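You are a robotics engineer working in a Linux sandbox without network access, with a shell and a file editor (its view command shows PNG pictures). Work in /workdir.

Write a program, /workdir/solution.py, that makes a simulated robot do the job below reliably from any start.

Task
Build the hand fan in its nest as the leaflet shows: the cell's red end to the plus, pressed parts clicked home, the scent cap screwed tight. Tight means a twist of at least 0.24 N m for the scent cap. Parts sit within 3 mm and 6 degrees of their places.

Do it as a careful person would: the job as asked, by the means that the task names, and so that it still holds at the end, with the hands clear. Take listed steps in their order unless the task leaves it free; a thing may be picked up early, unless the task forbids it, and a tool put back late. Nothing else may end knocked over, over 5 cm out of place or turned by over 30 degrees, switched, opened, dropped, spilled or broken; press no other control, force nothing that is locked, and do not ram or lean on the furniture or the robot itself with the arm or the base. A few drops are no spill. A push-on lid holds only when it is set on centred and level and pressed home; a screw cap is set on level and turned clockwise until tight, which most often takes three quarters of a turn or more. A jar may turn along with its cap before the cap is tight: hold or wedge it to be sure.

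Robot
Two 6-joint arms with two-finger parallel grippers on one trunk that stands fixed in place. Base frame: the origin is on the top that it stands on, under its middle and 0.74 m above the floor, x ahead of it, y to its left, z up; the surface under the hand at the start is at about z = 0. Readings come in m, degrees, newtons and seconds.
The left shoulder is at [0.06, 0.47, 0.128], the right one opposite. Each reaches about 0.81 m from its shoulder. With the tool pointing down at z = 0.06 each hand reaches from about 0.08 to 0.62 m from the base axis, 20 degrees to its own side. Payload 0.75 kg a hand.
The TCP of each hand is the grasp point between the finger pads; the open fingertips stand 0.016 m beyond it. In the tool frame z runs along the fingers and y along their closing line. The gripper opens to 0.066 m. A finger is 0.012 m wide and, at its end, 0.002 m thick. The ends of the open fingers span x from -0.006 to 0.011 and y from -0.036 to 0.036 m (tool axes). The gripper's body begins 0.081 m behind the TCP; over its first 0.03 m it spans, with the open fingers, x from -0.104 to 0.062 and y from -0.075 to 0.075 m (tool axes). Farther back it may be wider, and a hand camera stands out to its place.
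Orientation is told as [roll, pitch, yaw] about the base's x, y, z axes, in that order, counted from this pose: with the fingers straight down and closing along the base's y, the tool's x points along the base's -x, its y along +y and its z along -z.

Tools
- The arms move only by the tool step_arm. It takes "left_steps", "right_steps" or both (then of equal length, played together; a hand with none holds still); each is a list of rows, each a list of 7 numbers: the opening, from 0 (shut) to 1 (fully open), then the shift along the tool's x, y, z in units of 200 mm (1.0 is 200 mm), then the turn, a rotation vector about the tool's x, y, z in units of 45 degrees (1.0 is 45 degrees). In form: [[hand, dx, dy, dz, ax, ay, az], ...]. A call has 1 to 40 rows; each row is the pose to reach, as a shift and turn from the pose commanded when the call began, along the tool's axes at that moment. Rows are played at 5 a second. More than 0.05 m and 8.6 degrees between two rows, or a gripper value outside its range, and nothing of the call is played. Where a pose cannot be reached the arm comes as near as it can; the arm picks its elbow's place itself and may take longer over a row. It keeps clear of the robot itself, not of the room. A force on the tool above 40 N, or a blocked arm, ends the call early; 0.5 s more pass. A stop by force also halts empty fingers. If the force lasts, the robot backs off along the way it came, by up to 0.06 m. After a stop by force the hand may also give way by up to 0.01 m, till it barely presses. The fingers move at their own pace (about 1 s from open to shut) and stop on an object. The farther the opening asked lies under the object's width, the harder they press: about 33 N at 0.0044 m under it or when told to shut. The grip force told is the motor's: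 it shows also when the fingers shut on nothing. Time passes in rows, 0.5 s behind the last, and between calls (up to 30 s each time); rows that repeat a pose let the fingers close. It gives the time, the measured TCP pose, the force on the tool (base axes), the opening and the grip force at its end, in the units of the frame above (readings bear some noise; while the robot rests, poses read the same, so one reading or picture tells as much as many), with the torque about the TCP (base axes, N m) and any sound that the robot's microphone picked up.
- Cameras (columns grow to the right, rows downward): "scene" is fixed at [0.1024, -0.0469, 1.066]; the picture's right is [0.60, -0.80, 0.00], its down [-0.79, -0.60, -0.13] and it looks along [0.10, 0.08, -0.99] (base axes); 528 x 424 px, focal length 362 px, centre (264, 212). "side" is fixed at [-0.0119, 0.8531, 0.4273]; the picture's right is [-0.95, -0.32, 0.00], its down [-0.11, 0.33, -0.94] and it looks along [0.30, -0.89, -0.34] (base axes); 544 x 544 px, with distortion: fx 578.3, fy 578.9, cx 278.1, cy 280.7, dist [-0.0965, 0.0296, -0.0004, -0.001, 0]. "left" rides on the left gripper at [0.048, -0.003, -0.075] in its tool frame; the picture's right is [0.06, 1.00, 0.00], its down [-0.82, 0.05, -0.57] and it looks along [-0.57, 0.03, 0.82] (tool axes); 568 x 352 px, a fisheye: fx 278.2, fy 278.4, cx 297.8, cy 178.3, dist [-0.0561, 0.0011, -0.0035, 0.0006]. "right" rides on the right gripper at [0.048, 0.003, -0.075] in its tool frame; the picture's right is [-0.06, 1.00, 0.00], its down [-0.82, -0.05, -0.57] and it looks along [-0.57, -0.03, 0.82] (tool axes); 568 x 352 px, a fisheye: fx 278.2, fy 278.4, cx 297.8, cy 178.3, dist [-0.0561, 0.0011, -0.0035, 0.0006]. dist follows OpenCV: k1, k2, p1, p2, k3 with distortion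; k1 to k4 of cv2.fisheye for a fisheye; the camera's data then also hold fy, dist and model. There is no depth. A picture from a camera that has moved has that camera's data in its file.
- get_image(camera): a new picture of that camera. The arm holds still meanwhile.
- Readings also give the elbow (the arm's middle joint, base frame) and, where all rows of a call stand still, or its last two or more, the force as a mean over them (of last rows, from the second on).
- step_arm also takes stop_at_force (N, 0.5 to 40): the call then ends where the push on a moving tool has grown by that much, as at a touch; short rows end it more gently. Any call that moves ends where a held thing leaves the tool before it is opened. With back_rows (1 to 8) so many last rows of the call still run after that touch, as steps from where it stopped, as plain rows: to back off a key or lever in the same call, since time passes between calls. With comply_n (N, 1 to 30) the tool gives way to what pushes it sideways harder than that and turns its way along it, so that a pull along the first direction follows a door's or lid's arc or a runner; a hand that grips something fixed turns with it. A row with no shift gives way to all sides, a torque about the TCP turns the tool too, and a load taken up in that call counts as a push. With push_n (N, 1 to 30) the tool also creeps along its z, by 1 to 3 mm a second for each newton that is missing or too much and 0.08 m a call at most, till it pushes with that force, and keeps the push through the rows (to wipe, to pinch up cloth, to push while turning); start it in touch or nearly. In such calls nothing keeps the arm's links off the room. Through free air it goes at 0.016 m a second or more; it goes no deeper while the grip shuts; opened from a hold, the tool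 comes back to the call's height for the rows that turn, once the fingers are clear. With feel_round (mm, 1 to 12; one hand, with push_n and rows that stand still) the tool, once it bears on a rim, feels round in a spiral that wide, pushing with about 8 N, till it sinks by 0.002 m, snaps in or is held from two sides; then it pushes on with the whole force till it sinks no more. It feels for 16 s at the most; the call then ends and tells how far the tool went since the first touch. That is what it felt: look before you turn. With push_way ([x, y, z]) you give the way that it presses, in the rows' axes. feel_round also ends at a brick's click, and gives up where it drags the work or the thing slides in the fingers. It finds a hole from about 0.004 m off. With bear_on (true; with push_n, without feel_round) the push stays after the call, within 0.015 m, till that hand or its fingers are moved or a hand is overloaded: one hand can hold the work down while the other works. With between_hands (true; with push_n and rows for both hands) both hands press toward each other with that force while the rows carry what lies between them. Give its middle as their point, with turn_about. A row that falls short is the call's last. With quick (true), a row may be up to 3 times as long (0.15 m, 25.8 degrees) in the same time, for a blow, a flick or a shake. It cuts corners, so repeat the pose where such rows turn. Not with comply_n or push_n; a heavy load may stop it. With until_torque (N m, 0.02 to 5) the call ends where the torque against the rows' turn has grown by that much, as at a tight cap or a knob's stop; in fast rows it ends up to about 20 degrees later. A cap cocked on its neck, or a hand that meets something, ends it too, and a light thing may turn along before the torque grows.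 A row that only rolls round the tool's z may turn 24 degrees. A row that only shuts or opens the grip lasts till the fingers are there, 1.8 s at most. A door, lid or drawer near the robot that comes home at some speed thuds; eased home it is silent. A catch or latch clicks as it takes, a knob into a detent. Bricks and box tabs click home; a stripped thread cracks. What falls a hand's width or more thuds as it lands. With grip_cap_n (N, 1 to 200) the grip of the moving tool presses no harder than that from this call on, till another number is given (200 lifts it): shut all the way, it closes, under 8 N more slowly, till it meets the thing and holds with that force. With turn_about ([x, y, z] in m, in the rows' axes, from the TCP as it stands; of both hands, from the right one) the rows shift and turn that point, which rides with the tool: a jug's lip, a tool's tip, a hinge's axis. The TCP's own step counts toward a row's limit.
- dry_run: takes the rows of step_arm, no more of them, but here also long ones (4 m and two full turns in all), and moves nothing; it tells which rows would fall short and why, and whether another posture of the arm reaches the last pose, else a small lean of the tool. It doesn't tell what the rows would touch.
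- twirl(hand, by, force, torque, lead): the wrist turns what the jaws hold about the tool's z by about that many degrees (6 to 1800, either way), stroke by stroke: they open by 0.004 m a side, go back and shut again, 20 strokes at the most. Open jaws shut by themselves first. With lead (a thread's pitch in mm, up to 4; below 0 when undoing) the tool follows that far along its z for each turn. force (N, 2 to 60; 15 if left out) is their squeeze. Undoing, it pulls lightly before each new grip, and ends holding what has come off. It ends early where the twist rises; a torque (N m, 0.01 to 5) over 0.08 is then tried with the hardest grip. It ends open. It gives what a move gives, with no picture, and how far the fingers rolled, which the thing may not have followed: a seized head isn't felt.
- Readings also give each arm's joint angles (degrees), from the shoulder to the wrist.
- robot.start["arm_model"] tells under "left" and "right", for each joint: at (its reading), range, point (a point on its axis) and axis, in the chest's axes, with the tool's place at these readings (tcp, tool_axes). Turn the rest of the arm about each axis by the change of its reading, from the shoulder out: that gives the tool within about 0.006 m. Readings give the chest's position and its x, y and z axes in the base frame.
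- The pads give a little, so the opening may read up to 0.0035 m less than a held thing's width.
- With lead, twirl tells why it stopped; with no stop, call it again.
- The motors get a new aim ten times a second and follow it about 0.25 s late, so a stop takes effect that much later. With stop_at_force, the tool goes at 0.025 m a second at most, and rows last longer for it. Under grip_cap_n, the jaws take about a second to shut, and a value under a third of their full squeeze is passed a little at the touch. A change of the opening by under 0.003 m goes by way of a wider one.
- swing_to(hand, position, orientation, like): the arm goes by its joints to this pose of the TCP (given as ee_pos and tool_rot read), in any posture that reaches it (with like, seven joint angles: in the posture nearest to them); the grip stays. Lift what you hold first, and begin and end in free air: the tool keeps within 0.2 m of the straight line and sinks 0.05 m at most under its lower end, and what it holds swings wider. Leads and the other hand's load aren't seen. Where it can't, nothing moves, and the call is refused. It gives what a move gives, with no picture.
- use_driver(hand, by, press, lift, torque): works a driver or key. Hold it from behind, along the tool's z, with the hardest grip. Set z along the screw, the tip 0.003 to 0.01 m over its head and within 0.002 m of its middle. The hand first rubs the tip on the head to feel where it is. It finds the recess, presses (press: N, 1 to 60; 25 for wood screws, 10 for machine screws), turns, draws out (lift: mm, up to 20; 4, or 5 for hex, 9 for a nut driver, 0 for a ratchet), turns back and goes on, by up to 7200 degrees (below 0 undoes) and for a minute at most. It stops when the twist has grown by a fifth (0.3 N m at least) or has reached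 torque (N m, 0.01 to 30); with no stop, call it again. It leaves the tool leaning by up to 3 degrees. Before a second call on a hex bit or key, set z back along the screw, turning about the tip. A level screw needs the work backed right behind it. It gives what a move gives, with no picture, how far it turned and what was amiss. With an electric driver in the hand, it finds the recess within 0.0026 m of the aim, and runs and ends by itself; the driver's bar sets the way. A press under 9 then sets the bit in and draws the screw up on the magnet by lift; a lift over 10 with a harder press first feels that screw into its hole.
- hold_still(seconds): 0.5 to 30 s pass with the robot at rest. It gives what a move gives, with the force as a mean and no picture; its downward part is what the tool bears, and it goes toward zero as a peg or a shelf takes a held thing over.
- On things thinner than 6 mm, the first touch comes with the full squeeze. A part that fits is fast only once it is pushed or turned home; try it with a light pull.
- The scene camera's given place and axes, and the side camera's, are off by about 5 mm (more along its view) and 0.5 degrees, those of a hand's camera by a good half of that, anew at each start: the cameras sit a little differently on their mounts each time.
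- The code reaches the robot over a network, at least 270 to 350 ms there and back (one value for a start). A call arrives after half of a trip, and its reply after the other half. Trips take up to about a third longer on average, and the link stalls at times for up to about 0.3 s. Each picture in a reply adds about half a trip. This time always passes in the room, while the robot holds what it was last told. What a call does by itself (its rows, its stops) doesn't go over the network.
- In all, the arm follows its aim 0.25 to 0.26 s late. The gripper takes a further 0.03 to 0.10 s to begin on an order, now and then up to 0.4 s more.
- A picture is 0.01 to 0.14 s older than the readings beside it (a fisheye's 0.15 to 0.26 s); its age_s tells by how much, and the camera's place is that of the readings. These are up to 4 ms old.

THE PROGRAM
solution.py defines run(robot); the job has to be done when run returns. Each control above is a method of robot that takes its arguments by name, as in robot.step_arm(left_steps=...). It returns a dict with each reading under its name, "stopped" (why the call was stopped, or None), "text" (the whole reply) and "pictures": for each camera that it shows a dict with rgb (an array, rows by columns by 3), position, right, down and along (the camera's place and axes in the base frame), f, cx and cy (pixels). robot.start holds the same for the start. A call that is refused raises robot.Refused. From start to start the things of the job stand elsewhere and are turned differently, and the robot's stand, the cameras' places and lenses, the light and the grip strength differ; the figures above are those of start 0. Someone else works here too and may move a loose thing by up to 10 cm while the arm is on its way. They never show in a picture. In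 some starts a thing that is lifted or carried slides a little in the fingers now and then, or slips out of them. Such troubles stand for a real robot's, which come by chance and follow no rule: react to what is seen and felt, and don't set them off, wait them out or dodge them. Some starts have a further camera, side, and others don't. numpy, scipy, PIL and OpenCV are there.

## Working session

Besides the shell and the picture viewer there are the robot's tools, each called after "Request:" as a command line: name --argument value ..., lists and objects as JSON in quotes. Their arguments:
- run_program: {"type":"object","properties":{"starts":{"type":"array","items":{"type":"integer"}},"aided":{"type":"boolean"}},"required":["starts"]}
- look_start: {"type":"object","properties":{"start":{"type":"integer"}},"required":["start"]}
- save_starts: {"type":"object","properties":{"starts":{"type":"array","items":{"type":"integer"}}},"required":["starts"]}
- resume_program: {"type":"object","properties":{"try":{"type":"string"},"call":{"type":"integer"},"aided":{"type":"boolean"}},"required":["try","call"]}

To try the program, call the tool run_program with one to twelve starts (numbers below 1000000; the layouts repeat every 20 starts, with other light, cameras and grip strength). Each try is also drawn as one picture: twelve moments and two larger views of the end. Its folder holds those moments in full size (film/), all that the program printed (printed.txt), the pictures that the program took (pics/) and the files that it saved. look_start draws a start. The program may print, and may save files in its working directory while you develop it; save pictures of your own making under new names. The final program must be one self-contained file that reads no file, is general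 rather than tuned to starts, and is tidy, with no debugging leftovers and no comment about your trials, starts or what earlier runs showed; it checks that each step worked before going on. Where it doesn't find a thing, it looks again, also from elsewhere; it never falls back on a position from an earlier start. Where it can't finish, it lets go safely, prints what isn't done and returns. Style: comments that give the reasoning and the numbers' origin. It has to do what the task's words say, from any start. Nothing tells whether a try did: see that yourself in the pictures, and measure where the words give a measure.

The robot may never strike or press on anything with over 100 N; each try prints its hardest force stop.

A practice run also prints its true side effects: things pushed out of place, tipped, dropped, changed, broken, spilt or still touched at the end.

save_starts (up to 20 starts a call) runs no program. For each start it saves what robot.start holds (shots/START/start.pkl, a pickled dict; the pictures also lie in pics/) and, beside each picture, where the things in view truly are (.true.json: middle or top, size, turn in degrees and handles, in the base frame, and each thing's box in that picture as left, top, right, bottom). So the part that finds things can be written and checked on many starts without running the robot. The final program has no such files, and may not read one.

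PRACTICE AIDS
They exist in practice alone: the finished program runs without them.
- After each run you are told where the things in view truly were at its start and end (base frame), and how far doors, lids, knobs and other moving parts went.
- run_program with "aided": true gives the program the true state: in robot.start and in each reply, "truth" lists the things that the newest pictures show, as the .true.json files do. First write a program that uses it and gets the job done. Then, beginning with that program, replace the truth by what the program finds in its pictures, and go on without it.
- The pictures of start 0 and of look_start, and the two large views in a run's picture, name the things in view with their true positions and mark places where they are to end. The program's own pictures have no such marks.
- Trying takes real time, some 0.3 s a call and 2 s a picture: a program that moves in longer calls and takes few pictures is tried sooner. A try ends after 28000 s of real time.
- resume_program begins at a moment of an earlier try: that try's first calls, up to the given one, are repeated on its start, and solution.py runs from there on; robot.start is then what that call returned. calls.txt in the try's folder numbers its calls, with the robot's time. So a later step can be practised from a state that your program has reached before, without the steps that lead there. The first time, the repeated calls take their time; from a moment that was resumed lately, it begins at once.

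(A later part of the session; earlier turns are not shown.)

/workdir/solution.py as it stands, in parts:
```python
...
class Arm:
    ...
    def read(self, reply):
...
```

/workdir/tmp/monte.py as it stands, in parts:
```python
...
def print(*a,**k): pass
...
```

Request:
run_program --starts '[244,245,246,247,248,249,250,251,252,253,254,255]'

```text
start 244: the program ran to its end; ended at 1355 s after 986 calls; force stops 0; side effects: none; picture: runs/080_start244/film.png
truly, at the start (base frame, m): front shell middle [0.395, 0.095, 0.017], turned -75.0 degrees; power key middle [0.26, 0.136, 0.006], turned 166.0 degrees; speed board middle [0.587, 0.236, 0.014], turned 156.0 degrees; scent pad middle [0.292, -0.167, 0.005], turned 30.0 degrees; motor middle [0.479, -0.137, 0.014], turned -86.0 degrees; five-blade impeller middle [0.468, 0.277, 0.008], turned -43.0 degrees; short cell middle [0.242, -0.105, 0.009], turned 11.0 degrees; handle cover middle [0.485, -0.23, 0.01], turned 30.0 degrees; speed wheel middle [0.238, -0.347, 0.006], turned -103.0 degrees; back grille middle [0.371, -0.313, 0.015], turned -129.0 degrees; scent cap middle [0.558, -0.374, 0.007], turned 52.0 degrees; short cell rest middle [0.37, -0.175, 0.004], turned 0.0 degrees; three-blade propeller middle [0.434, -0.469, 0.01], turned -70.0 degrees; speed knob middle [0.33, -0.5, 0.007], turned -90.0 degrees; hand fan leaflet middle [0.639, -0.06, 0.133], turned -90.0 degrees; battery lid middle [0.325, -0.585, 0.009], turned -88.0 degrees
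truly, at the end (base frame, m): front shell middle [0.397, -0.06, 0.027], turned -90.0 degrees; power key middle [0.393, -0.06, 0.028], turned 102.0 degrees; speed board middle [0.393, -0.06, 0.049], turned -89.0 degrees; scent pad middle [0.449, -0.059, 0.068], turned -16.0 degrees; motor middle [0.449, -0.059, 0.03], turned -85.0 degrees; five-blade impeller middle [0.449, -0.059, 0.042], turned -94.0 degrees; short cell middle [0.343, -0.06, 0.037], turned -90.0 degrees; handle cover middle [0.36, -0.06, 0.045], turned -90.0 degrees; speed wheel middle [0.393, -0.06, 0.061], turned -143.0 degrees; back grille middle [0.449, -0.059, 0.053], turned -93.0 degrees; scent cap middle [0.449, -0.059, 0.07], turned 72.0 degrees; speed knob middle [0.33, -0.5, 0.007], turned -90.0 degrees; battery lid middle [0.325, -0.585, 0.009], turned -88.0 degrees; three-blade propeller middle [0.434, -0.469, 0.01], turned -70.0 degrees; long cell middle [0.305, -0.695, 0.013], turned -90.0 degrees; long cell middle [0.345, -0.695, 0.013], turned -90.0 degrees
fitting the speed board: it has slid in the fingers
The scent cap has taken a twist of 0.29 N m.
The fan is built.

start 245: the program ran to its end; ended at 1179 s after 917 calls; force stops 0; side effects: none; picture: runs/080_start245/film.png
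truly, at the start (base frame, m): front shell middle [0.381, 0.114, 0.017], turned -102.0 degrees; power key middle [0.467, 0.021, 0.006], turned -104.0 degrees; speed board middle [0.306, 0.357, 0.014], turned 100.0 degrees; scent pad middle [0.259, -0.302, 0.005], turned 49.0 degrees; motor middle [0.402, 0.207, 0.014], turned -141.0 degrees; five-blade impeller middle [0.309, 0.23, 0.008], turned 0.0 degrees; short cell middle [0.386, -0.23, 0.009], turned 35.0 degrees; handle cover middle [0.416, -0.136, 0.01], turned -106.0 degrees; speed wheel middle [0.174, -0.069, 0.006], turned 170.0 degrees; back grille middle [0.263, -0.225, 0.015], turned -94.0 degrees; scent cap middle [0.164, -0.235, 0.007], turned 109.0 degrees; short cell rest middle [0.32, -0.125, 0.004], turned 0.0 degrees; hand fan leaflet middle [0.591, -0.003, 0.133], turned -90.0 degrees; three-blade propeller middle [0.384, -0.419, 0.01], turned -70.0 degrees
truly, at the end (base frame, m): front shell middle [0.347, -0.01, 0.027], turned -90.0 degrees; power key middle [0.343, -0.01, 0.028], turned 102.0 degrees; speed board middle [0.343, -0.01, 0.049], turned -89.0 degrees; scent pad middle [0.399, -0.01, 0.068], turned -26.0 degrees; motor middle [0.399, -0.01, 0.03], turned -162.0 degrees; five-blade impeller middle [0.399, -0.01, 0.042], turned -22.0 degrees; short cell middle [0.293, -0.01, 0.038], turned -90.0 degrees; handle cover middle [0.31, -0.01, 0.045], turned -90.0 degrees; speed wheel middle [0.343, -0.01, 0.061], turned 149.0 degrees; back grille middle [0.399, -0.01, 0.053], turned -127.0 degrees; scent cap middle [0.399, -0.01, 0.07], turned -3.0 degrees; speed knob middle [0.28, -0.45, 0.007], turned -90.0 degrees; battery lid middle [0.275, -0.535, 0.009], turned -88.0 degrees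; three-blade propeller middle [0.384, -0.419, 0.01], turned -70.0 degrees; long cell middle [0.255, -0.645, 0.013], turned -90.0 degrees; long cell middle [0.295, -0.645, 0.013], turned -90.0 degrees
fitting the short cell: it has slid in the fingers
The scent cap has taken a twist of 0.40 N m.
The fan is built.

start 246: the program ran to its end; ended at 1104 s after 820 calls; force stops 0; side effects: none; picture: runs/080_start246/film.png
truly, at the start (base frame, m): front shell middle [0.255, 0.176, 0.017], turned -87.0 degrees; power key middle [0.268, 0.006, 0.006], turned -6.0 degrees; speed board middle [0.1, 0.146, 0.014], turned -95.0 degrees; scent pad middle [0.38, -0.077, 0.005], turned -125.0 degrees; motor middle [0.434, 0.285, 0.014], turned -21.0 degrees; five-blade impeller middle [0.362, 0.351, 0.008], turned 72.0 degrees; short cell middle [0.342, -0.148, 0.009], turned -23.0 degrees; handle cover middle [0.419, -0.016, 0.01], turned 86.0 degrees; speed wheel middle [0.277, -0.191, 0.006], turned 162.0 degrees; back grille middle [0.199, -0.048, 0.015], turned -95.0 degrees; scent cap middle [0.283, -0.099, 0.007], turned 43.0 degrees; short cell rest middle [0.32, -0.025, 0.004], turned 0.0 degrees; three-blade propeller middle [0.384, -0.319, 0.01], turned -70.0 degrees; hand fan leaflet middle [0.589, 0.105, 0.133], turned -89.0 degrees; speed knob middle [0.28, -0.35, 0.007], turned -90.0 degrees; battery lid middle [0.275, -0.435, 0.009], turned -88.0 degrees
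truly, at the end (base frame, m): front shell middle [0.347, 0.09, 0.027], turned -90.0 degrees; power key middle [0.344, 0.09, 0.028], turned 55.0 degrees; speed board middle [0.344, 0.091, 0.049], turned -91.0 degrees; scent pad middle [0.4, 0.09, 0.068], turned -123.0 degrees; motor middle [0.4, 0.09, 0.03], turned -19.0 degrees; five-blade impeller middle [0.4, 0.09, 0.042], turned 51.0 degrees; short cell middle [0.294, 0.09, 0.037], turned -91.0 degrees; handle cover middle [0.311, 0.09, 0.045], turned -90.0 degrees; speed wheel middle [0.344, 0.091, 0.061], turned 162.0 degrees; back grille middle [0.4, 0.09, 0.053], turned -53.0 degrees; scent cap middle [0.4, 0.09, 0.07], turned 74.0 degrees; battery lid middle [0.275, -0.435, 0.009], turned -88.0 degrees; long cell middle [0.255, -0.545, 0.013], turned -90.0 degrees; long cell middle [0.295, -0.545, 0.013], turned -90.0 degrees; speed knob middle [0.28, -0.35, 0.007], turned -90.0 degrees; long cell rest middle [0.275, -0.545, 0.004], turned -90.0 degrees
The scent cap has taken a twist of 0.31 N m.
The fan is built.

start 247: the program ran to its end; ended at 1295 s after 977 calls; force stops 0; side effects: none; picture: runs/080_start247/film.png
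truly, at the start (base frame, m): front shell middle [0.376, 0.115, 0.017], turned -64.0 degrees; power key middle [0.463, 0.382, 0.006], turned -23.0 degrees; speed board middle [0.262, 0.363, 0.014], turned 167.0 degrees; scent pad middle [0.294, -0.2, 0.005], turned 35.0 degrees; motor middle [0.531, 0.288, 0.014], turned 28.0 degrees; five-blade impeller middle [0.299, 0.288, 0.008], turned 40.0 degrees; short cell middle [0.546, -0.219, 0.009], turned 13.0 degrees; handle cover middle [0.223, -0.126, 0.01], turned 95.0 degrees; speed wheel middle [0.456, -0.155, 0.006], turned 17.0 degrees; back grille middle [0.422, -0.07, 0.015], turned -114.0 degrees; scent cap middle [0.37, -0.161, 0.007], turned -178.0 degrees; short cell rest middle [0.32, -0.075, 0.004], turned 0.0 degrees; hand fan leaflet middle [0.589, 0.04, 0.133], turned -90.0 degrees; three-blade propeller middle [0.384, -0.369, 0.01], turned -70.0 degrees; speed knob middle [0.28, -0.4, 0.007], turned -90.0 degrees
truly, at the end (base frame, m): front shell middle [0.348, 0.04, 0.027], turned -90.0 degrees; power key middle [0.345, 0.04, 0.028], turned -5.0 degrees; speed board middle [0.345, 0.04, 0.049], turned -90.0 degrees; scent pad middle [0.401, 0.04, 0.068], turned 52.0 degrees; motor middle [0.401, 0.04, 0.03], turned -19.0 degrees; five-blade impeller middle [0.401, 0.039, 0.042], turned 28.0 degrees; short cell middle [0.295, 0.04, 0.037], turned -90.0 degrees; handle cover middle [0.312, 0.04, 0.045], turned -90.0 degrees; speed wheel middle [0.345, 0.04, 0.061], turned -40.0 degrees; back grille middle [0.401, 0.04, 0.053], turned -152.0 degrees; scent cap middle [0.401, 0.04, 0.07], turned -157.0 degrees; battery lid middle [0.275, -0.485, 0.009], turned -88.0 degrees; speed knob middle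 [0.28, -0.4, 0.007], turned -90.0 degrees; long cell middle [0.255, -0.595, 0.013], turned -90.0 degrees; three-blade propeller middle [0.384, -0.369, 0.01], turned -70.0 degrees; long cell middle [0.295, -0.595, 0.013], turned -90.0 degrees
fitting the motor: it is no longer where it was
The scent cap has taken a twist of 0.38 N m.
The fan is built.

start 248: the program ran to its end; ended at 1385 s after 1001 calls; force stops 0; side effects: none; picture: runs/080_start248/film.png
truly, at the start (base frame, m): front shell middle [0.229, 0.051, 0.017], turned -66.0 degrees; power key middle [0.314, 0.157, 0.006], turned 55.0 degrees; speed board middle [0.38, 0.188, 0.014], turned -86.0 degrees; scent pad middle [0.249, -0.237, 0.005], turned -33.0 degrees; motor middle [0.354, 0.087, 0.014], turned -84.0 degrees; five-blade impeller middle [0.229, 0.184, 0.008], turned 97.0 degrees; short cell middle [0.422, 0.04, 0.009], turned -137.0 degrees; handle cover middle [0.275, -0.331, 0.01], turned 49.0 degrees; speed wheel middle [0.229, -0.155, 0.006], turned -53.0 degrees; back grille middle [0.518, -0.376, 0.015], turned 120.0 degrees; scent cap middle [0.154, -0.105, 0.007], turned -164.0 degrees; short cell rest middle [0.32, -0.175, 0.004], turned 0.0 degrees; hand fan leaflet middle [0.589, -0.06, 0.133], turned -90.0 degrees
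truly, at the end (base frame, m): front shell middle [0.347, -0.06, 0.027], turned -89.0 degrees; power key middle [0.344, -0.059, 0.028], turned -11.0 degrees; speed board middle [0.344, -0.06, 0.049], turned -89.0 degrees; scent pad middle [0.4, -0.059, 0.068], turned -69.0 degrees; motor middle [0.4, -0.059, 0.03], turned -83.0 degrees; five-blade impeller middle [0.4, -0.059, 0.042], turned 51.0 degrees; short cell middle [0.294, -0.06, 0.037], turned -89.0 degrees; handle cover middle [0.311, -0.06, 0.045], turned -89.0 degrees; speed wheel middle [0.344, -0.06, 0.061], turned -50.0 degrees; back grille middle [0.4, -0.059, 0.053], turned 60.0 degrees; scent cap middle [0.4, -0.059, 0.07], turned 137.0 degrees; speed knob middle [0.28, -0.5, 0.007], turned -90.0 degrees; three-blade propeller middle [0.384, -0.469, 0.01], turned -70.0 degrees; battery lid middle [0.275, -0.585, 0.009], turned -88.0 degrees; long cell middle [0.255, -0.695, 0.013], turned -90.0 degrees; long cell middle [0.295, -0.695, 0.013], turned -90.0 degrees
fitting the five-blade impeller: it is no longer where it was
The scent cap has taken a twist of 0.32 N m.
The fan is built.

start 249: the program ran to its end; ended at 1116 s after 817 calls; force stops 0; side effects: none; picture: runs/080_start249/film.png
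truly, at the start (base frame, m): front shell middle [0.146, 0.288, 0.017], turned -159.0 degrees; power key middle [0.172, 0.159, 0.006], turned 163.0 degrees; speed board middle [0.425, 0.206, 0.014], turned 32.0 degrees; scent pad middle [0.129, -0.226, 0.005], turned 64.0 degrees; motor middle [0.331, 0.216, 0.014], turned -30.0 degrees; five-blade impeller middle [0.189, 0.045, 0.008], turned -148.0 degrees; short cell middle [0.24, -0.128, 0.009], turned 74.0 degrees; handle cover middle [0.33, -0.175, 0.01], turned -93.0 degrees; speed wheel middle [0.132, -0.057, 0.006], turned 111.0 degrees; back grille middle [0.312, -0.291, 0.015], turned 87.0 degrees; scent cap middle [0.169, -0.358, 0.007], turned -110.0 degrees; hand fan leaflet middle [0.489, -0.06, 0.133], turned -90.0 degrees; short cell rest middle [0.22, -0.175, 0.004], turned 0.0 degrees; three-blade propeller middle [0.284, -0.469, 0.01], turned -70.0 degrees
truly, at the end (base frame, m): front shell middle [0.248, -0.06, 0.027], turned -90.0 degrees; power key middle [0.245, -0.06, 0.028], turned 61.0 degrees; speed board middle [0.245, -0.06, 0.049], turned -90.0 degrees; scent pad middle [0.301, -0.059, 0.068], turned 17.0 degrees; motor middle [0.301, -0.06, 0.03], turned -49.0 degrees; five-blade impeller middle [0.301, -0.059, 0.042], turned -167.0 degrees; short cell middle [0.195, -0.06, 0.038], turned -90.0 degrees; handle cover middle [0.212, -0.06, 0.045], turned -90.0 degrees; speed wheel middle [0.245, -0.06, 0.061], turned 173.0 degrees; back grille middle [0.301, -0.06, 0.053], turned 80.0 degrees; scent cap middle [0.301, -0.06, 0.07], turned -132.0 degrees; three-blade propeller middle [0.284, -0.469, 0.01], turned -70.0 degrees; speed knob middle [0.18, -0.5, 0.007], turned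 -90.0 degrees; battery lid middle [0.175, -0.585, 0.009], turned -88.0 degrees; back guard middle [0.315, -0.645, 0.022], turned -90.0 degrees; long cell middle [0.195, -0.695, 0.013], turned -90.0 degrees
The scent cap has taken a twist of 0.29 N m.
The fan is built.

start 250: the program ran to its end; ended at 1149 s after 833 calls; force stops 0; side effects: none; picture: runs/080_start250/film.png
truly, at the start (base frame, m): front shell middle [0.171, 0.016, 0.017], turned -13.0 degrees; power key middle [0.16, 0.33, 0.006], turned 157.0 degrees; speed board middle [0.243, 0.241, 0.014], turned -33.0 degrees; scent pad middle [0.562, -0.242, 0.005], turned -135.0 degrees; motor middle [0.348, 0.208, 0.014], turned 173.0 degrees; five-blade impeller middle [0.497, 0.367, 0.008], turned 66.0 degrees; short cell middle [0.328, -0.139, 0.009], turned -30.0 degrees; handle cover middle [0.415, -0.05, 0.01], turned -95.0 degrees; speed wheel middle [0.177, -0.275, 0.006], turned 179.0 degrees; back grille middle [0.427, -0.168, 0.015], turned -67.0 degrees; scent cap middle [0.426, -0.262, 0.007], turned -134.0 degrees; short cell rest middle [0.32, -0.075, 0.004], turned 0.0 degrees; hand fan leaflet middle [0.589, 0.04, 0.133], turned -90.0 degrees; three-blade propeller middle [0.384, -0.369, 0.01], turned -70.0 degrees; speed knob middle [0.28, -0.4, 0.007], turned -90.0 degrees; battery lid middle [0.275, -0.485, 0.009], turned -88.0 degrees
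truly, at the end (base frame, m): front shell middle [0.348, 0.041, 0.027], turned -90.0 degrees; power key middle [0.345, 0.04, 0.028], turned 36.0 degrees; speed board middle [0.345, 0.041, 0.049], turned -90.0 degrees; scent pad middle [0.401, 0.041, 0.068], turned 10.0 degrees; motor middle [0.401, 0.041, 0.03], turned 153.0 degrees; five-blade impeller middle [0.401, 0.04, 0.042], turned 30.0 degrees; short cell middle [0.295, 0.04, 0.037], turned -90.0 degrees; handle cover middle [0.312, 0.04, 0.045], turned -90.0 degrees; speed wheel middle [0.345, 0.041, 0.061], turned -162.0 degrees; back grille middle [0.401, 0.041, 0.053], turned -63.0 degrees; scent cap middle [0.401, 0.041, 0.07], turned -109.0 degrees; battery lid middle [0.275, -0.485, 0.009], turned -88.0 degrees; speed knob middle [0.28, -0.4, 0.007], turned -90.0 degrees; three-blade propeller middle [0.384, -0.369, 0.01], turned -70.0 degrees; long cell middle [0.255, -0.595, 0.013], turned -90.0 degrees; long cell middle [0.295, -0.595, 0.013], turned -90.0 degrees
The scent cap has taken a twist of 0.36 N m.
The fan is built.

start 251: the program ran to its end; ended at 898 s after 669 calls; force stops 0; side effects: none; picture: runs/080_start251/film.png
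truly, at the start (base frame, m): front shell middle [0.272, 0.038, 0.017], turned -86.0 degrees; power key middle [0.299, 0.216, 0.006], turned 131.0 degrees; speed board middle [0.092, 0.101, 0.014], turned -153.0 degrees; scent pad middle [0.349, -0.367, 0.005], turned -68.0 degrees; motor middle [0.409, 0.24, 0.014], turned 99.0 degrees; five-blade impeller middle [0.126, 0.213, 0.008], turned 112.0 degrees; short cell middle [0.077, -0.095, 0.009], turned 132.0 degrees; handle cover middle [0.326, -0.184, 0.01], turned -82.0 degrees; speed wheel middle [0.087, 0.025, 0.006], turned 130.0 degrees; back grille middle [0.262, -0.332, 0.015], turned -70.0 degrees; scent cap middle [0.117, -0.259, 0.007], turned 151.0 degrees; hand fan leaflet middle [0.489, -0.06, 0.133], turned -90.0 degrees; short cell rest middle [0.22, -0.175, 0.004], turned 0.0 degrees
truly, at the end (base frame, m): front shell middle [0.248, -0.06, 0.027], turned -90.0 degrees; power key middle [0.245, -0.06, 0.028], turned -12.0 degrees; speed board middle [0.244, -0.06, 0.049], turned -90.0 degrees; scent pad middle [0.3, -0.061, 0.068], turned -44.0 degrees; motor middle [0.3, -0.061, 0.03], turned 78.0 degrees; five-blade impeller middle [0.3, -0.06, 0.042], turned -179.0 degrees; short cell middle [0.194, -0.06, 0.037], turned -91.0 degrees; handle cover middle [0.211, -0.06, 0.045], turned -91.0 degrees; speed wheel middle [0.244, -0.06, 0.061], turned 129.0 degrees; back grille middle [0.3, -0.061, 0.053], turned -68.0 degrees; scent cap middle [0.3, -0.061, 0.07], turned 120.0 degrees; three-blade propeller middle [0.284, -0.469, 0.01], turned -70.0 degrees; speed knob middle [0.18, -0.5, 0.007], turned -90.0 degrees; battery lid middle [0.175, -0.585, 0.009], turned -88.0 degrees;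 back guard middle [0.315, -0.645, 0.022], turned -90.0 degrees; long cell middle [0.195, -0.695, 0.013], turned -90.0 degrees
The scent cap has taken a twist of 0.38 N m.
The fan is built.

start 252: the program ran to its end; ended at 1362 s after 982 calls; force stops 0; side effects: none; picture: runs/080_start252/film.png
truly, at the start (base frame, m): front shell middle [0.268, 0.056, 0.017], turned -49.0 degrees; power key middle [0.323, -0.169, 0.006], turned -84.0 degrees; speed board middle [0.136, 0.215, 0.014], turned 147.0 degrees; scent pad middle [0.2, -0.14, 0.005], turned -158.0 degrees; motor middle [0.228, 0.197, 0.014], turned 114.0 degrees; five-blade impeller middle [0.372, 0.246, 0.008], turned -68.0 degrees; short cell middle [0.28, -0.129, 0.009], turned -81.0 degrees; handle cover middle [0.324, -0.248, 0.01], turned 87.0 degrees; speed wheel middle [0.245, -0.273, 0.006], turned 176.0 degrees; back grille middle [0.351, -0.332, 0.015], turned -102.0 degrees; scent cap middle [0.23, -0.324, 0.007], turned 164.0 degrees; hand fan leaflet middle [0.544, -0.046, 0.133], turned -90.0 degrees; short cell rest middle [0.27, -0.175, 0.004], turned 0.0 degrees; three-blade propeller middle [0.334, -0.469, 0.01], turned -70.0 degrees; speed knob middle [0.23, -0.5, 0.007], turned -90.0 degrees; battery lid middle [0.225, -0.585, 0.009], turned -88.0 degrees
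truly, at the end (base frame, m): front shell middle [0.297, -0.06, 0.027], turned -90.0 degrees; power key middle [0.293, -0.06, 0.028], turned -124.0 degrees; speed board middle [0.293, -0.06, 0.049], turned -88.0 degrees; scent pad middle [0.349, -0.059, 0.068], turned 164.0 degrees; motor middle [0.349, -0.059, 0.03], turned 154.0 degrees; five-blade impeller middle [0.349, -0.059, 0.042], turned -94.0 degrees; short cell middle [0.243, -0.06, 0.037], turned -90.0 degrees; handle cover middle [0.26, -0.06, 0.045], turned -90.0 degrees; speed wheel middle [0.293, -0.06, 0.061], turned -163.0 degrees; back grille middle [0.349, -0.059, 0.053], turned -99.0 degrees; scent cap middle [0.349, -0.059, 0.07], turned 153.0 degrees; speed knob middle [0.23, -0.5, 0.007], turned -90.0 degrees; three-blade propeller middle [0.334, -0.469, 0.01], turned -70.0 degrees; battery lid middle [0.225, -0.585, 0.009], turned -88.0 degrees; back guard middle [0.365, -0.645, 0.022], turned -90.0 degrees; long cell middle [0.245, -0.695, 0.013], turned -90.0 degrees
fitting the front shell: it is no longer where it was
The scent cap has taken a twist of 0.30 N m.
The fan is built.

start 253: the program ran to its end; ended at 1630 s after 1205 calls; force stops 0; side effects: none; picture: runs/080_start253/film.png
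truly, at the start (base frame, m): front shell middle [0.34, 0.445, 0.017], turned -99.0 degrees; power key middle [0.433, -0.028, 0.006], turned -40.0 degrees; speed board middle [0.344, 0.295, 0.014], turned 111.0 degrees; scent pad middle [0.211, -0.083, 0.005], turned -122.0 degrees; motor middle [0.191, 0.221, 0.014], turned 98.0 degrees; five-blade impeller middle [0.421, 0.15, 0.008], turned 124.0 degrees; short cell middle [0.248, 0.016, 0.009], turned -131.0 degrees; handle cover middle [0.461, -0.115, 0.01], turned -111.0 degrees; speed wheel middle [0.272, -0.12, 0.006], turned -18.0 degrees; back grille middle [0.285, -0.311, 0.015], turned 42.0 degrees; scent cap middle [0.398, -0.266, 0.007], turned -73.0 degrees; short cell rest middle [0.37, -0.075, 0.004], turned 0.0 degrees; hand fan leaflet middle [0.639, 0.04, 0.133], turned -90.0 degrees; three-blade propeller middle [0.434, -0.369, 0.01], turned -70.0 degrees; speed knob middle [0.33, -0.4, 0.007], turned -90.0 degrees
truly, at the end (base frame, m): front shell middle [0.397, 0.041, 0.027], turned -90.0 degrees; power key middle [0.394, 0.041, 0.028], turned 12.0 degrees; speed board middle [0.394, 0.04, 0.049], turned -89.0 degrees; scent pad middle [0.45, 0.041, 0.068], turned -103.0 degrees; motor middle [0.45, 0.041, 0.03], turned 157.0 degrees; five-blade impeller middle [0.45, 0.041, 0.042], turned 121.0 degrees; short cell middle [0.344, 0.041, 0.038], turned -89.0 degrees; handle cover middle [0.361, 0.041, 0.045], turned -90.0 degrees; speed wheel middle [0.394, 0.04, 0.061], turned -24.0 degrees; back grille middle [0.45, 0.041, 0.053], turned 82.0 degrees; scent cap middle [0.45, 0.041, 0.07], turned -53.0 degrees; battery lid middle [0.325, -0.485, 0.009], turned -88.0 degrees; speed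 knob middle [0.33, -0.4, 0.007], turned -90.0 degrees; long cell middle [0.305, -0.595, 0.013], turned -90.0 degrees; long cell middle [0.345, -0.595, 0.013], turned -90.0 degrees; long cell rest middle [0.325, -0.595, 0.004], turned -90.0 degrees
fitting the speed board: it has slid in the fingers
fitting the speed board: it has slid in the fingers
fitting the short cell: stopped in row 10 (left hand): the held thing left the tool; the commanded pose is now the measured one
The scent cap has taken a twist of 0.34 N m.
The fan is built.

start 254: the program ran to its end; ended at 1423 s after 1048 calls; force stops 0; side effects: none; picture: runs/080_start254/film.png
truly, at the start (base frame, m): front shell middle [0.444, 0.393, 0.017], turned 103.0 degrees; power key middle [0.266, -0.028, 0.006], turned 39.0 degrees; speed board middle [0.189, 0.206, 0.014], turned 161.0 degrees; scent pad middle [0.249, -0.148, 0.005], turned -61.0 degrees; motor middle [0.294, 0.113, 0.014], turned 84.0 degrees; five-blade impeller middle [0.306, 0.233, 0.008], turned -7.0 degrees; short cell middle [0.232, -0.238, 0.009], turned 54.0 degrees; handle cover middle [0.441, -0.217, 0.01], turned 151.0 degrees; speed wheel middle [0.352, -0.156, 0.006], turned -177.0 degrees; back grille middle [0.184, -0.064, 0.015], turned 57.0 degrees; scent cap middle [0.177, -0.149, 0.007], turned 19.0 degrees; short cell rest middle [0.32, -0.075, 0.004], turned 0.0 degrees; hand fan leaflet middle [0.583, 0.078, 0.133], turned -90.0 degrees; three-blade propeller middle [0.384, -0.369, 0.01], turned -70.0 degrees; speed knob middle [0.28, -0.4, 0.007], turned -90.0 degrees
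truly, at the end (base frame, m): front shell middle [0.348, 0.041, 0.027], turned -90.0 degrees; power key middle [0.344, 0.041, 0.028], turned 122.0 degrees; speed board middle [0.344, 0.041, 0.049], turned -90.0 degrees; scent pad middle [0.4, 0.041, 0.068], turned -74.0 degrees; motor middle [0.401, 0.041, 0.03], turned 25.0 degrees; five-blade impeller middle [0.4, 0.04, 0.042], turned -21.0 degrees; short cell middle [0.295, 0.04, 0.038], turned -89.0 degrees; handle cover middle [0.312, 0.04, 0.045], turned -90.0 degrees; speed wheel middle [0.344, 0.041, 0.061], turned -136.0 degrees; back grille middle [0.401, 0.041, 0.053], turned 98.0 degrees; scent cap middle [0.401, 0.041, 0.07], turned 8.0 degrees; battery lid middle [0.275, -0.485, 0.009], turned -88.0 degrees; speed knob middle [0.28, -0.4, 0.007], turned -90.0 degrees; long cell middle [0.255, -0.595, 0.013], turned -90.0 degrees; three-blade propeller middle [0.384, -0.369, 0.01], turned -70.0 degrees; long cell middle [0.295, -0.595, 0.013], turned -90.0 degrees
fitting the speed board: it has slid in the fingers
The scent cap has taken a twist of 0.28 N m.
The fan is built.

start 255: the program ran to its end; ended at 1370 s after 1024 calls; force stops 0; side effects: none; picture: runs/080_start255/film.png
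truly, at the start (base frame, m): front shell middle [0.32, 0.095, 0.017], turned -36.0 degrees; power key middle [0.27, 0.212, 0.006], turned -85.0 degrees; speed board middle [0.334, 0.229, 0.014], turned 168.0 degrees; scent pad middle [0.349, -0.328, 0.005], turned 137.0 degrees; motor middle [0.111, -0.044, 0.014], turned -64.0 degrees; five-blade impeller middle [0.108, 0.143, 0.008], turned 25.0 degrees; short cell middle [0.182, -0.169, 0.009], turned 162.0 degrees; handle cover middle [0.2, -0.324, 0.01], turned 127.0 degrees; speed wheel middle [0.409, -0.25, 0.006], turned -21.0 degrees; back grille middle [0.369, -0.168, 0.015], turned -145.0 degrees; scent cap middle [0.326, -0.269, 0.007], turned -151.0 degrees; short cell rest middle [0.27, -0.175, 0.004], turned 0.0 degrees; hand fan leaflet middle [0.542, -0.041, 0.133], turned -91.0 degrees; three-blade propeller middle [0.334, -0.469, 0.01], turned -70.0 degrees; speed knob middle [0.23, -0.5, 0.007], turned -90.0 degrees
truly, at the end (base frame, m): front shell middle [0.297, -0.06, 0.027], turned -90.0 degrees; power key middle [0.293, -0.06, 0.028], turned -147.0 degrees; speed board middle [0.293, -0.06, 0.049], turned -89.0 degrees; scent pad middle [0.349, -0.059, 0.068], turned 111.0 degrees; motor middle [0.349, -0.059, 0.03], turned -24.0 degrees; five-blade impeller middle [0.349, -0.06, 0.042], turned 18.0 degrees; short cell middle [0.243, -0.06, 0.037], turned -90.0 degrees; handle cover middle [0.26, -0.06, 0.045], turned -90.0 degrees; speed wheel middle [0.293, -0.06, 0.061], turned -99.0 degrees; back grille middle [0.349, -0.059, 0.053], turned -153.0 degrees; scent cap middle [0.349, -0.059, 0.07], turned -159.0 degrees; speed knob middle [0.23, -0.5, 0.007], turned -90.0 degrees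; three-blade propeller middle [0.334, -0.469, 0.01], turned -70.0 degrees; battery lid middle [0.225, -0.585, 0.009], turned -88.0 degrees; back guard middle [0.365, -0.645, 0.022], turned -90.0 degrees; long cell middle [0.245, -0.695, 0.013], turned -90.0 degrees
fitting the scent pad: it is no longer where it was
The scent cap has taken a twist of 0.30 N m.
The fan is built.
```

```bash
cd /workdir && cmp solution.py tmp/final_079.py && echo same && wc -l solution.py && python3 -c "import ast;ast.parse(open('solution.py').read());print('ok')" && grep -n -i -E "truth|open\(|pickle|imwrite|\.save\(|debug|trial|start [0-9]" solution.py | head -20; ls runs | tail -14
```

```text
same
2378 solution.py
ok
078_start243
079_start237
080_start244
080_start245
080_start246
080_start247
080_start248
080_start249
080_start250
080_start251
080_start252
080_start253
080_start254
080_start255
```

View /workdir/runs/080_start253/film.png

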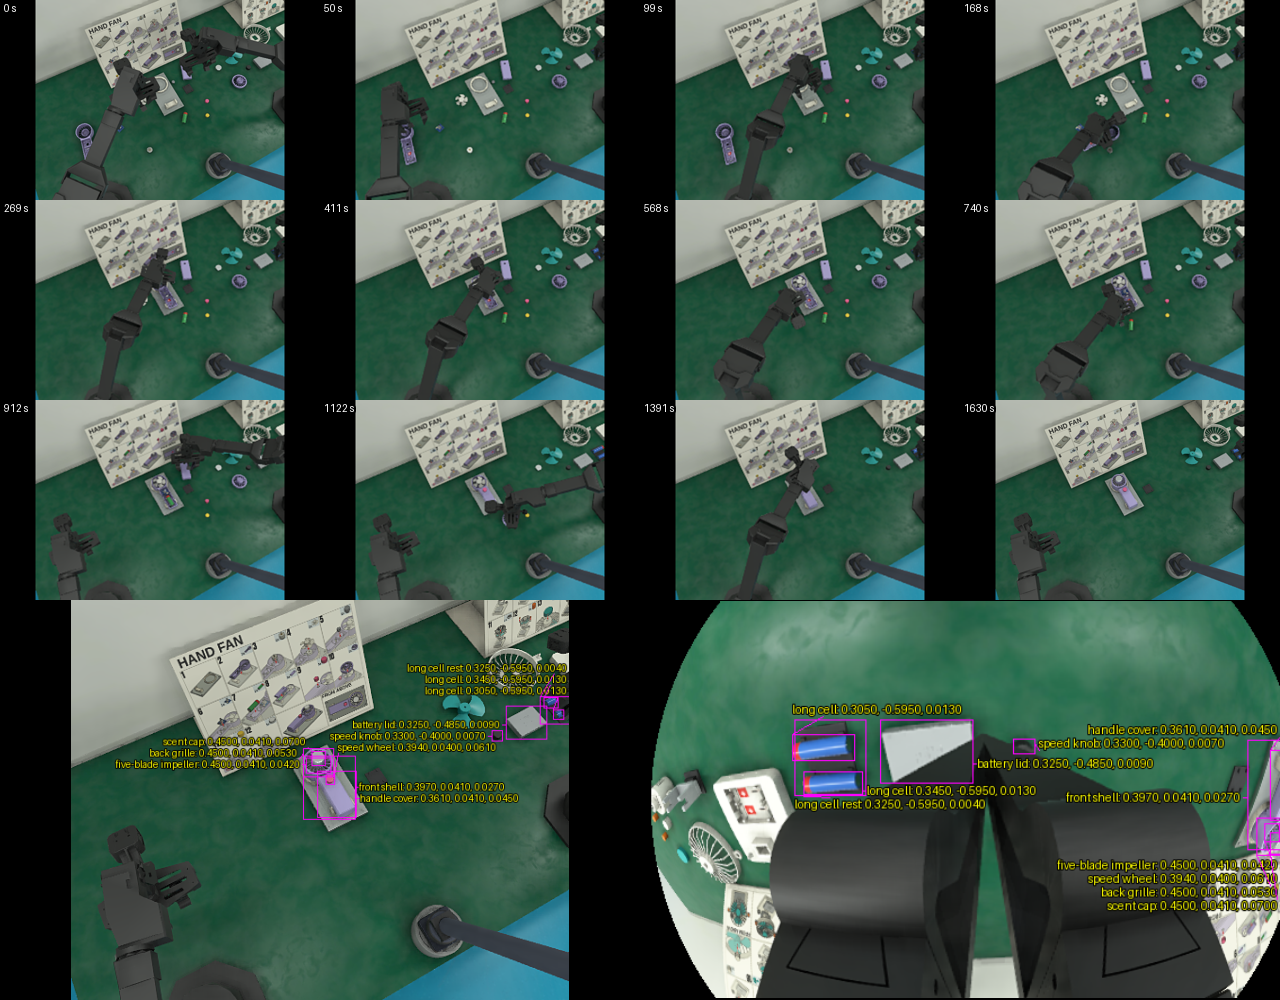

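```bash
cd /workdir && cmp solution.py tmp/final_079.py && echo same; for d in runs/080_start*; do echo "== $d"; cat $d/printed.txt | cut -c1-200 | tail -12; done
```

```text
same
== runs/080_start244
fitting the speed board: it has slid in the fingers
The scent cap has taken a twist of 0.29 N m.
The fan is built.
== runs/080_start245
fitting the short cell: it has slid in the fingers
The scent cap has taken a twist of 0.40 N m.
The fan is built.
== runs/080_start246
The scent cap has taken a twist of 0.31 N m.
The fan is built.
== runs/080_start247
fitting the motor: it is no longer where it was
The scent cap has taken a twist of 0.38 N m.
The fan is built.
== runs/080_start248
fitting the five-blade impeller: it is no longer where it was
The scent cap has taken a twist of 0.32 N m.
The fan is built.
== runs/080_start249
The scent cap has taken a twist of 0.29 N m.
The fan is built.
== runs/080_start250
The scent cap has taken a twist of 0.36 N m.
The fan is built.
== runs/080_start251
The scent cap has taken a twist of 0.38 N m.
The fan is built.
== runs/080_start252
fitting the front shell: it is no longer where it was
The scent cap has taken a twist of 0.30 N m.
The fan is built.
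== runs/080_start253
fitting the speed board: it has slid in the fingers
fitting the speed board: it has slid in the fingers
fitting the short cell: stopped in row 10 (left hand): the held thing left the tool; the commanded pose is now the measured one
The scent cap has taken a twist of 0.34 N m.
The fan is built.
== runs/080_start254
fitting the speed board: it has slid in the fingers
The scent cap has taken a twist of 0.28 N m.
The fan is built.
== runs/080_start255
fitting the scent pad: it is no longer where it was
The scent cap has taken a twist of 0.30 N m.
The fan is built.
```

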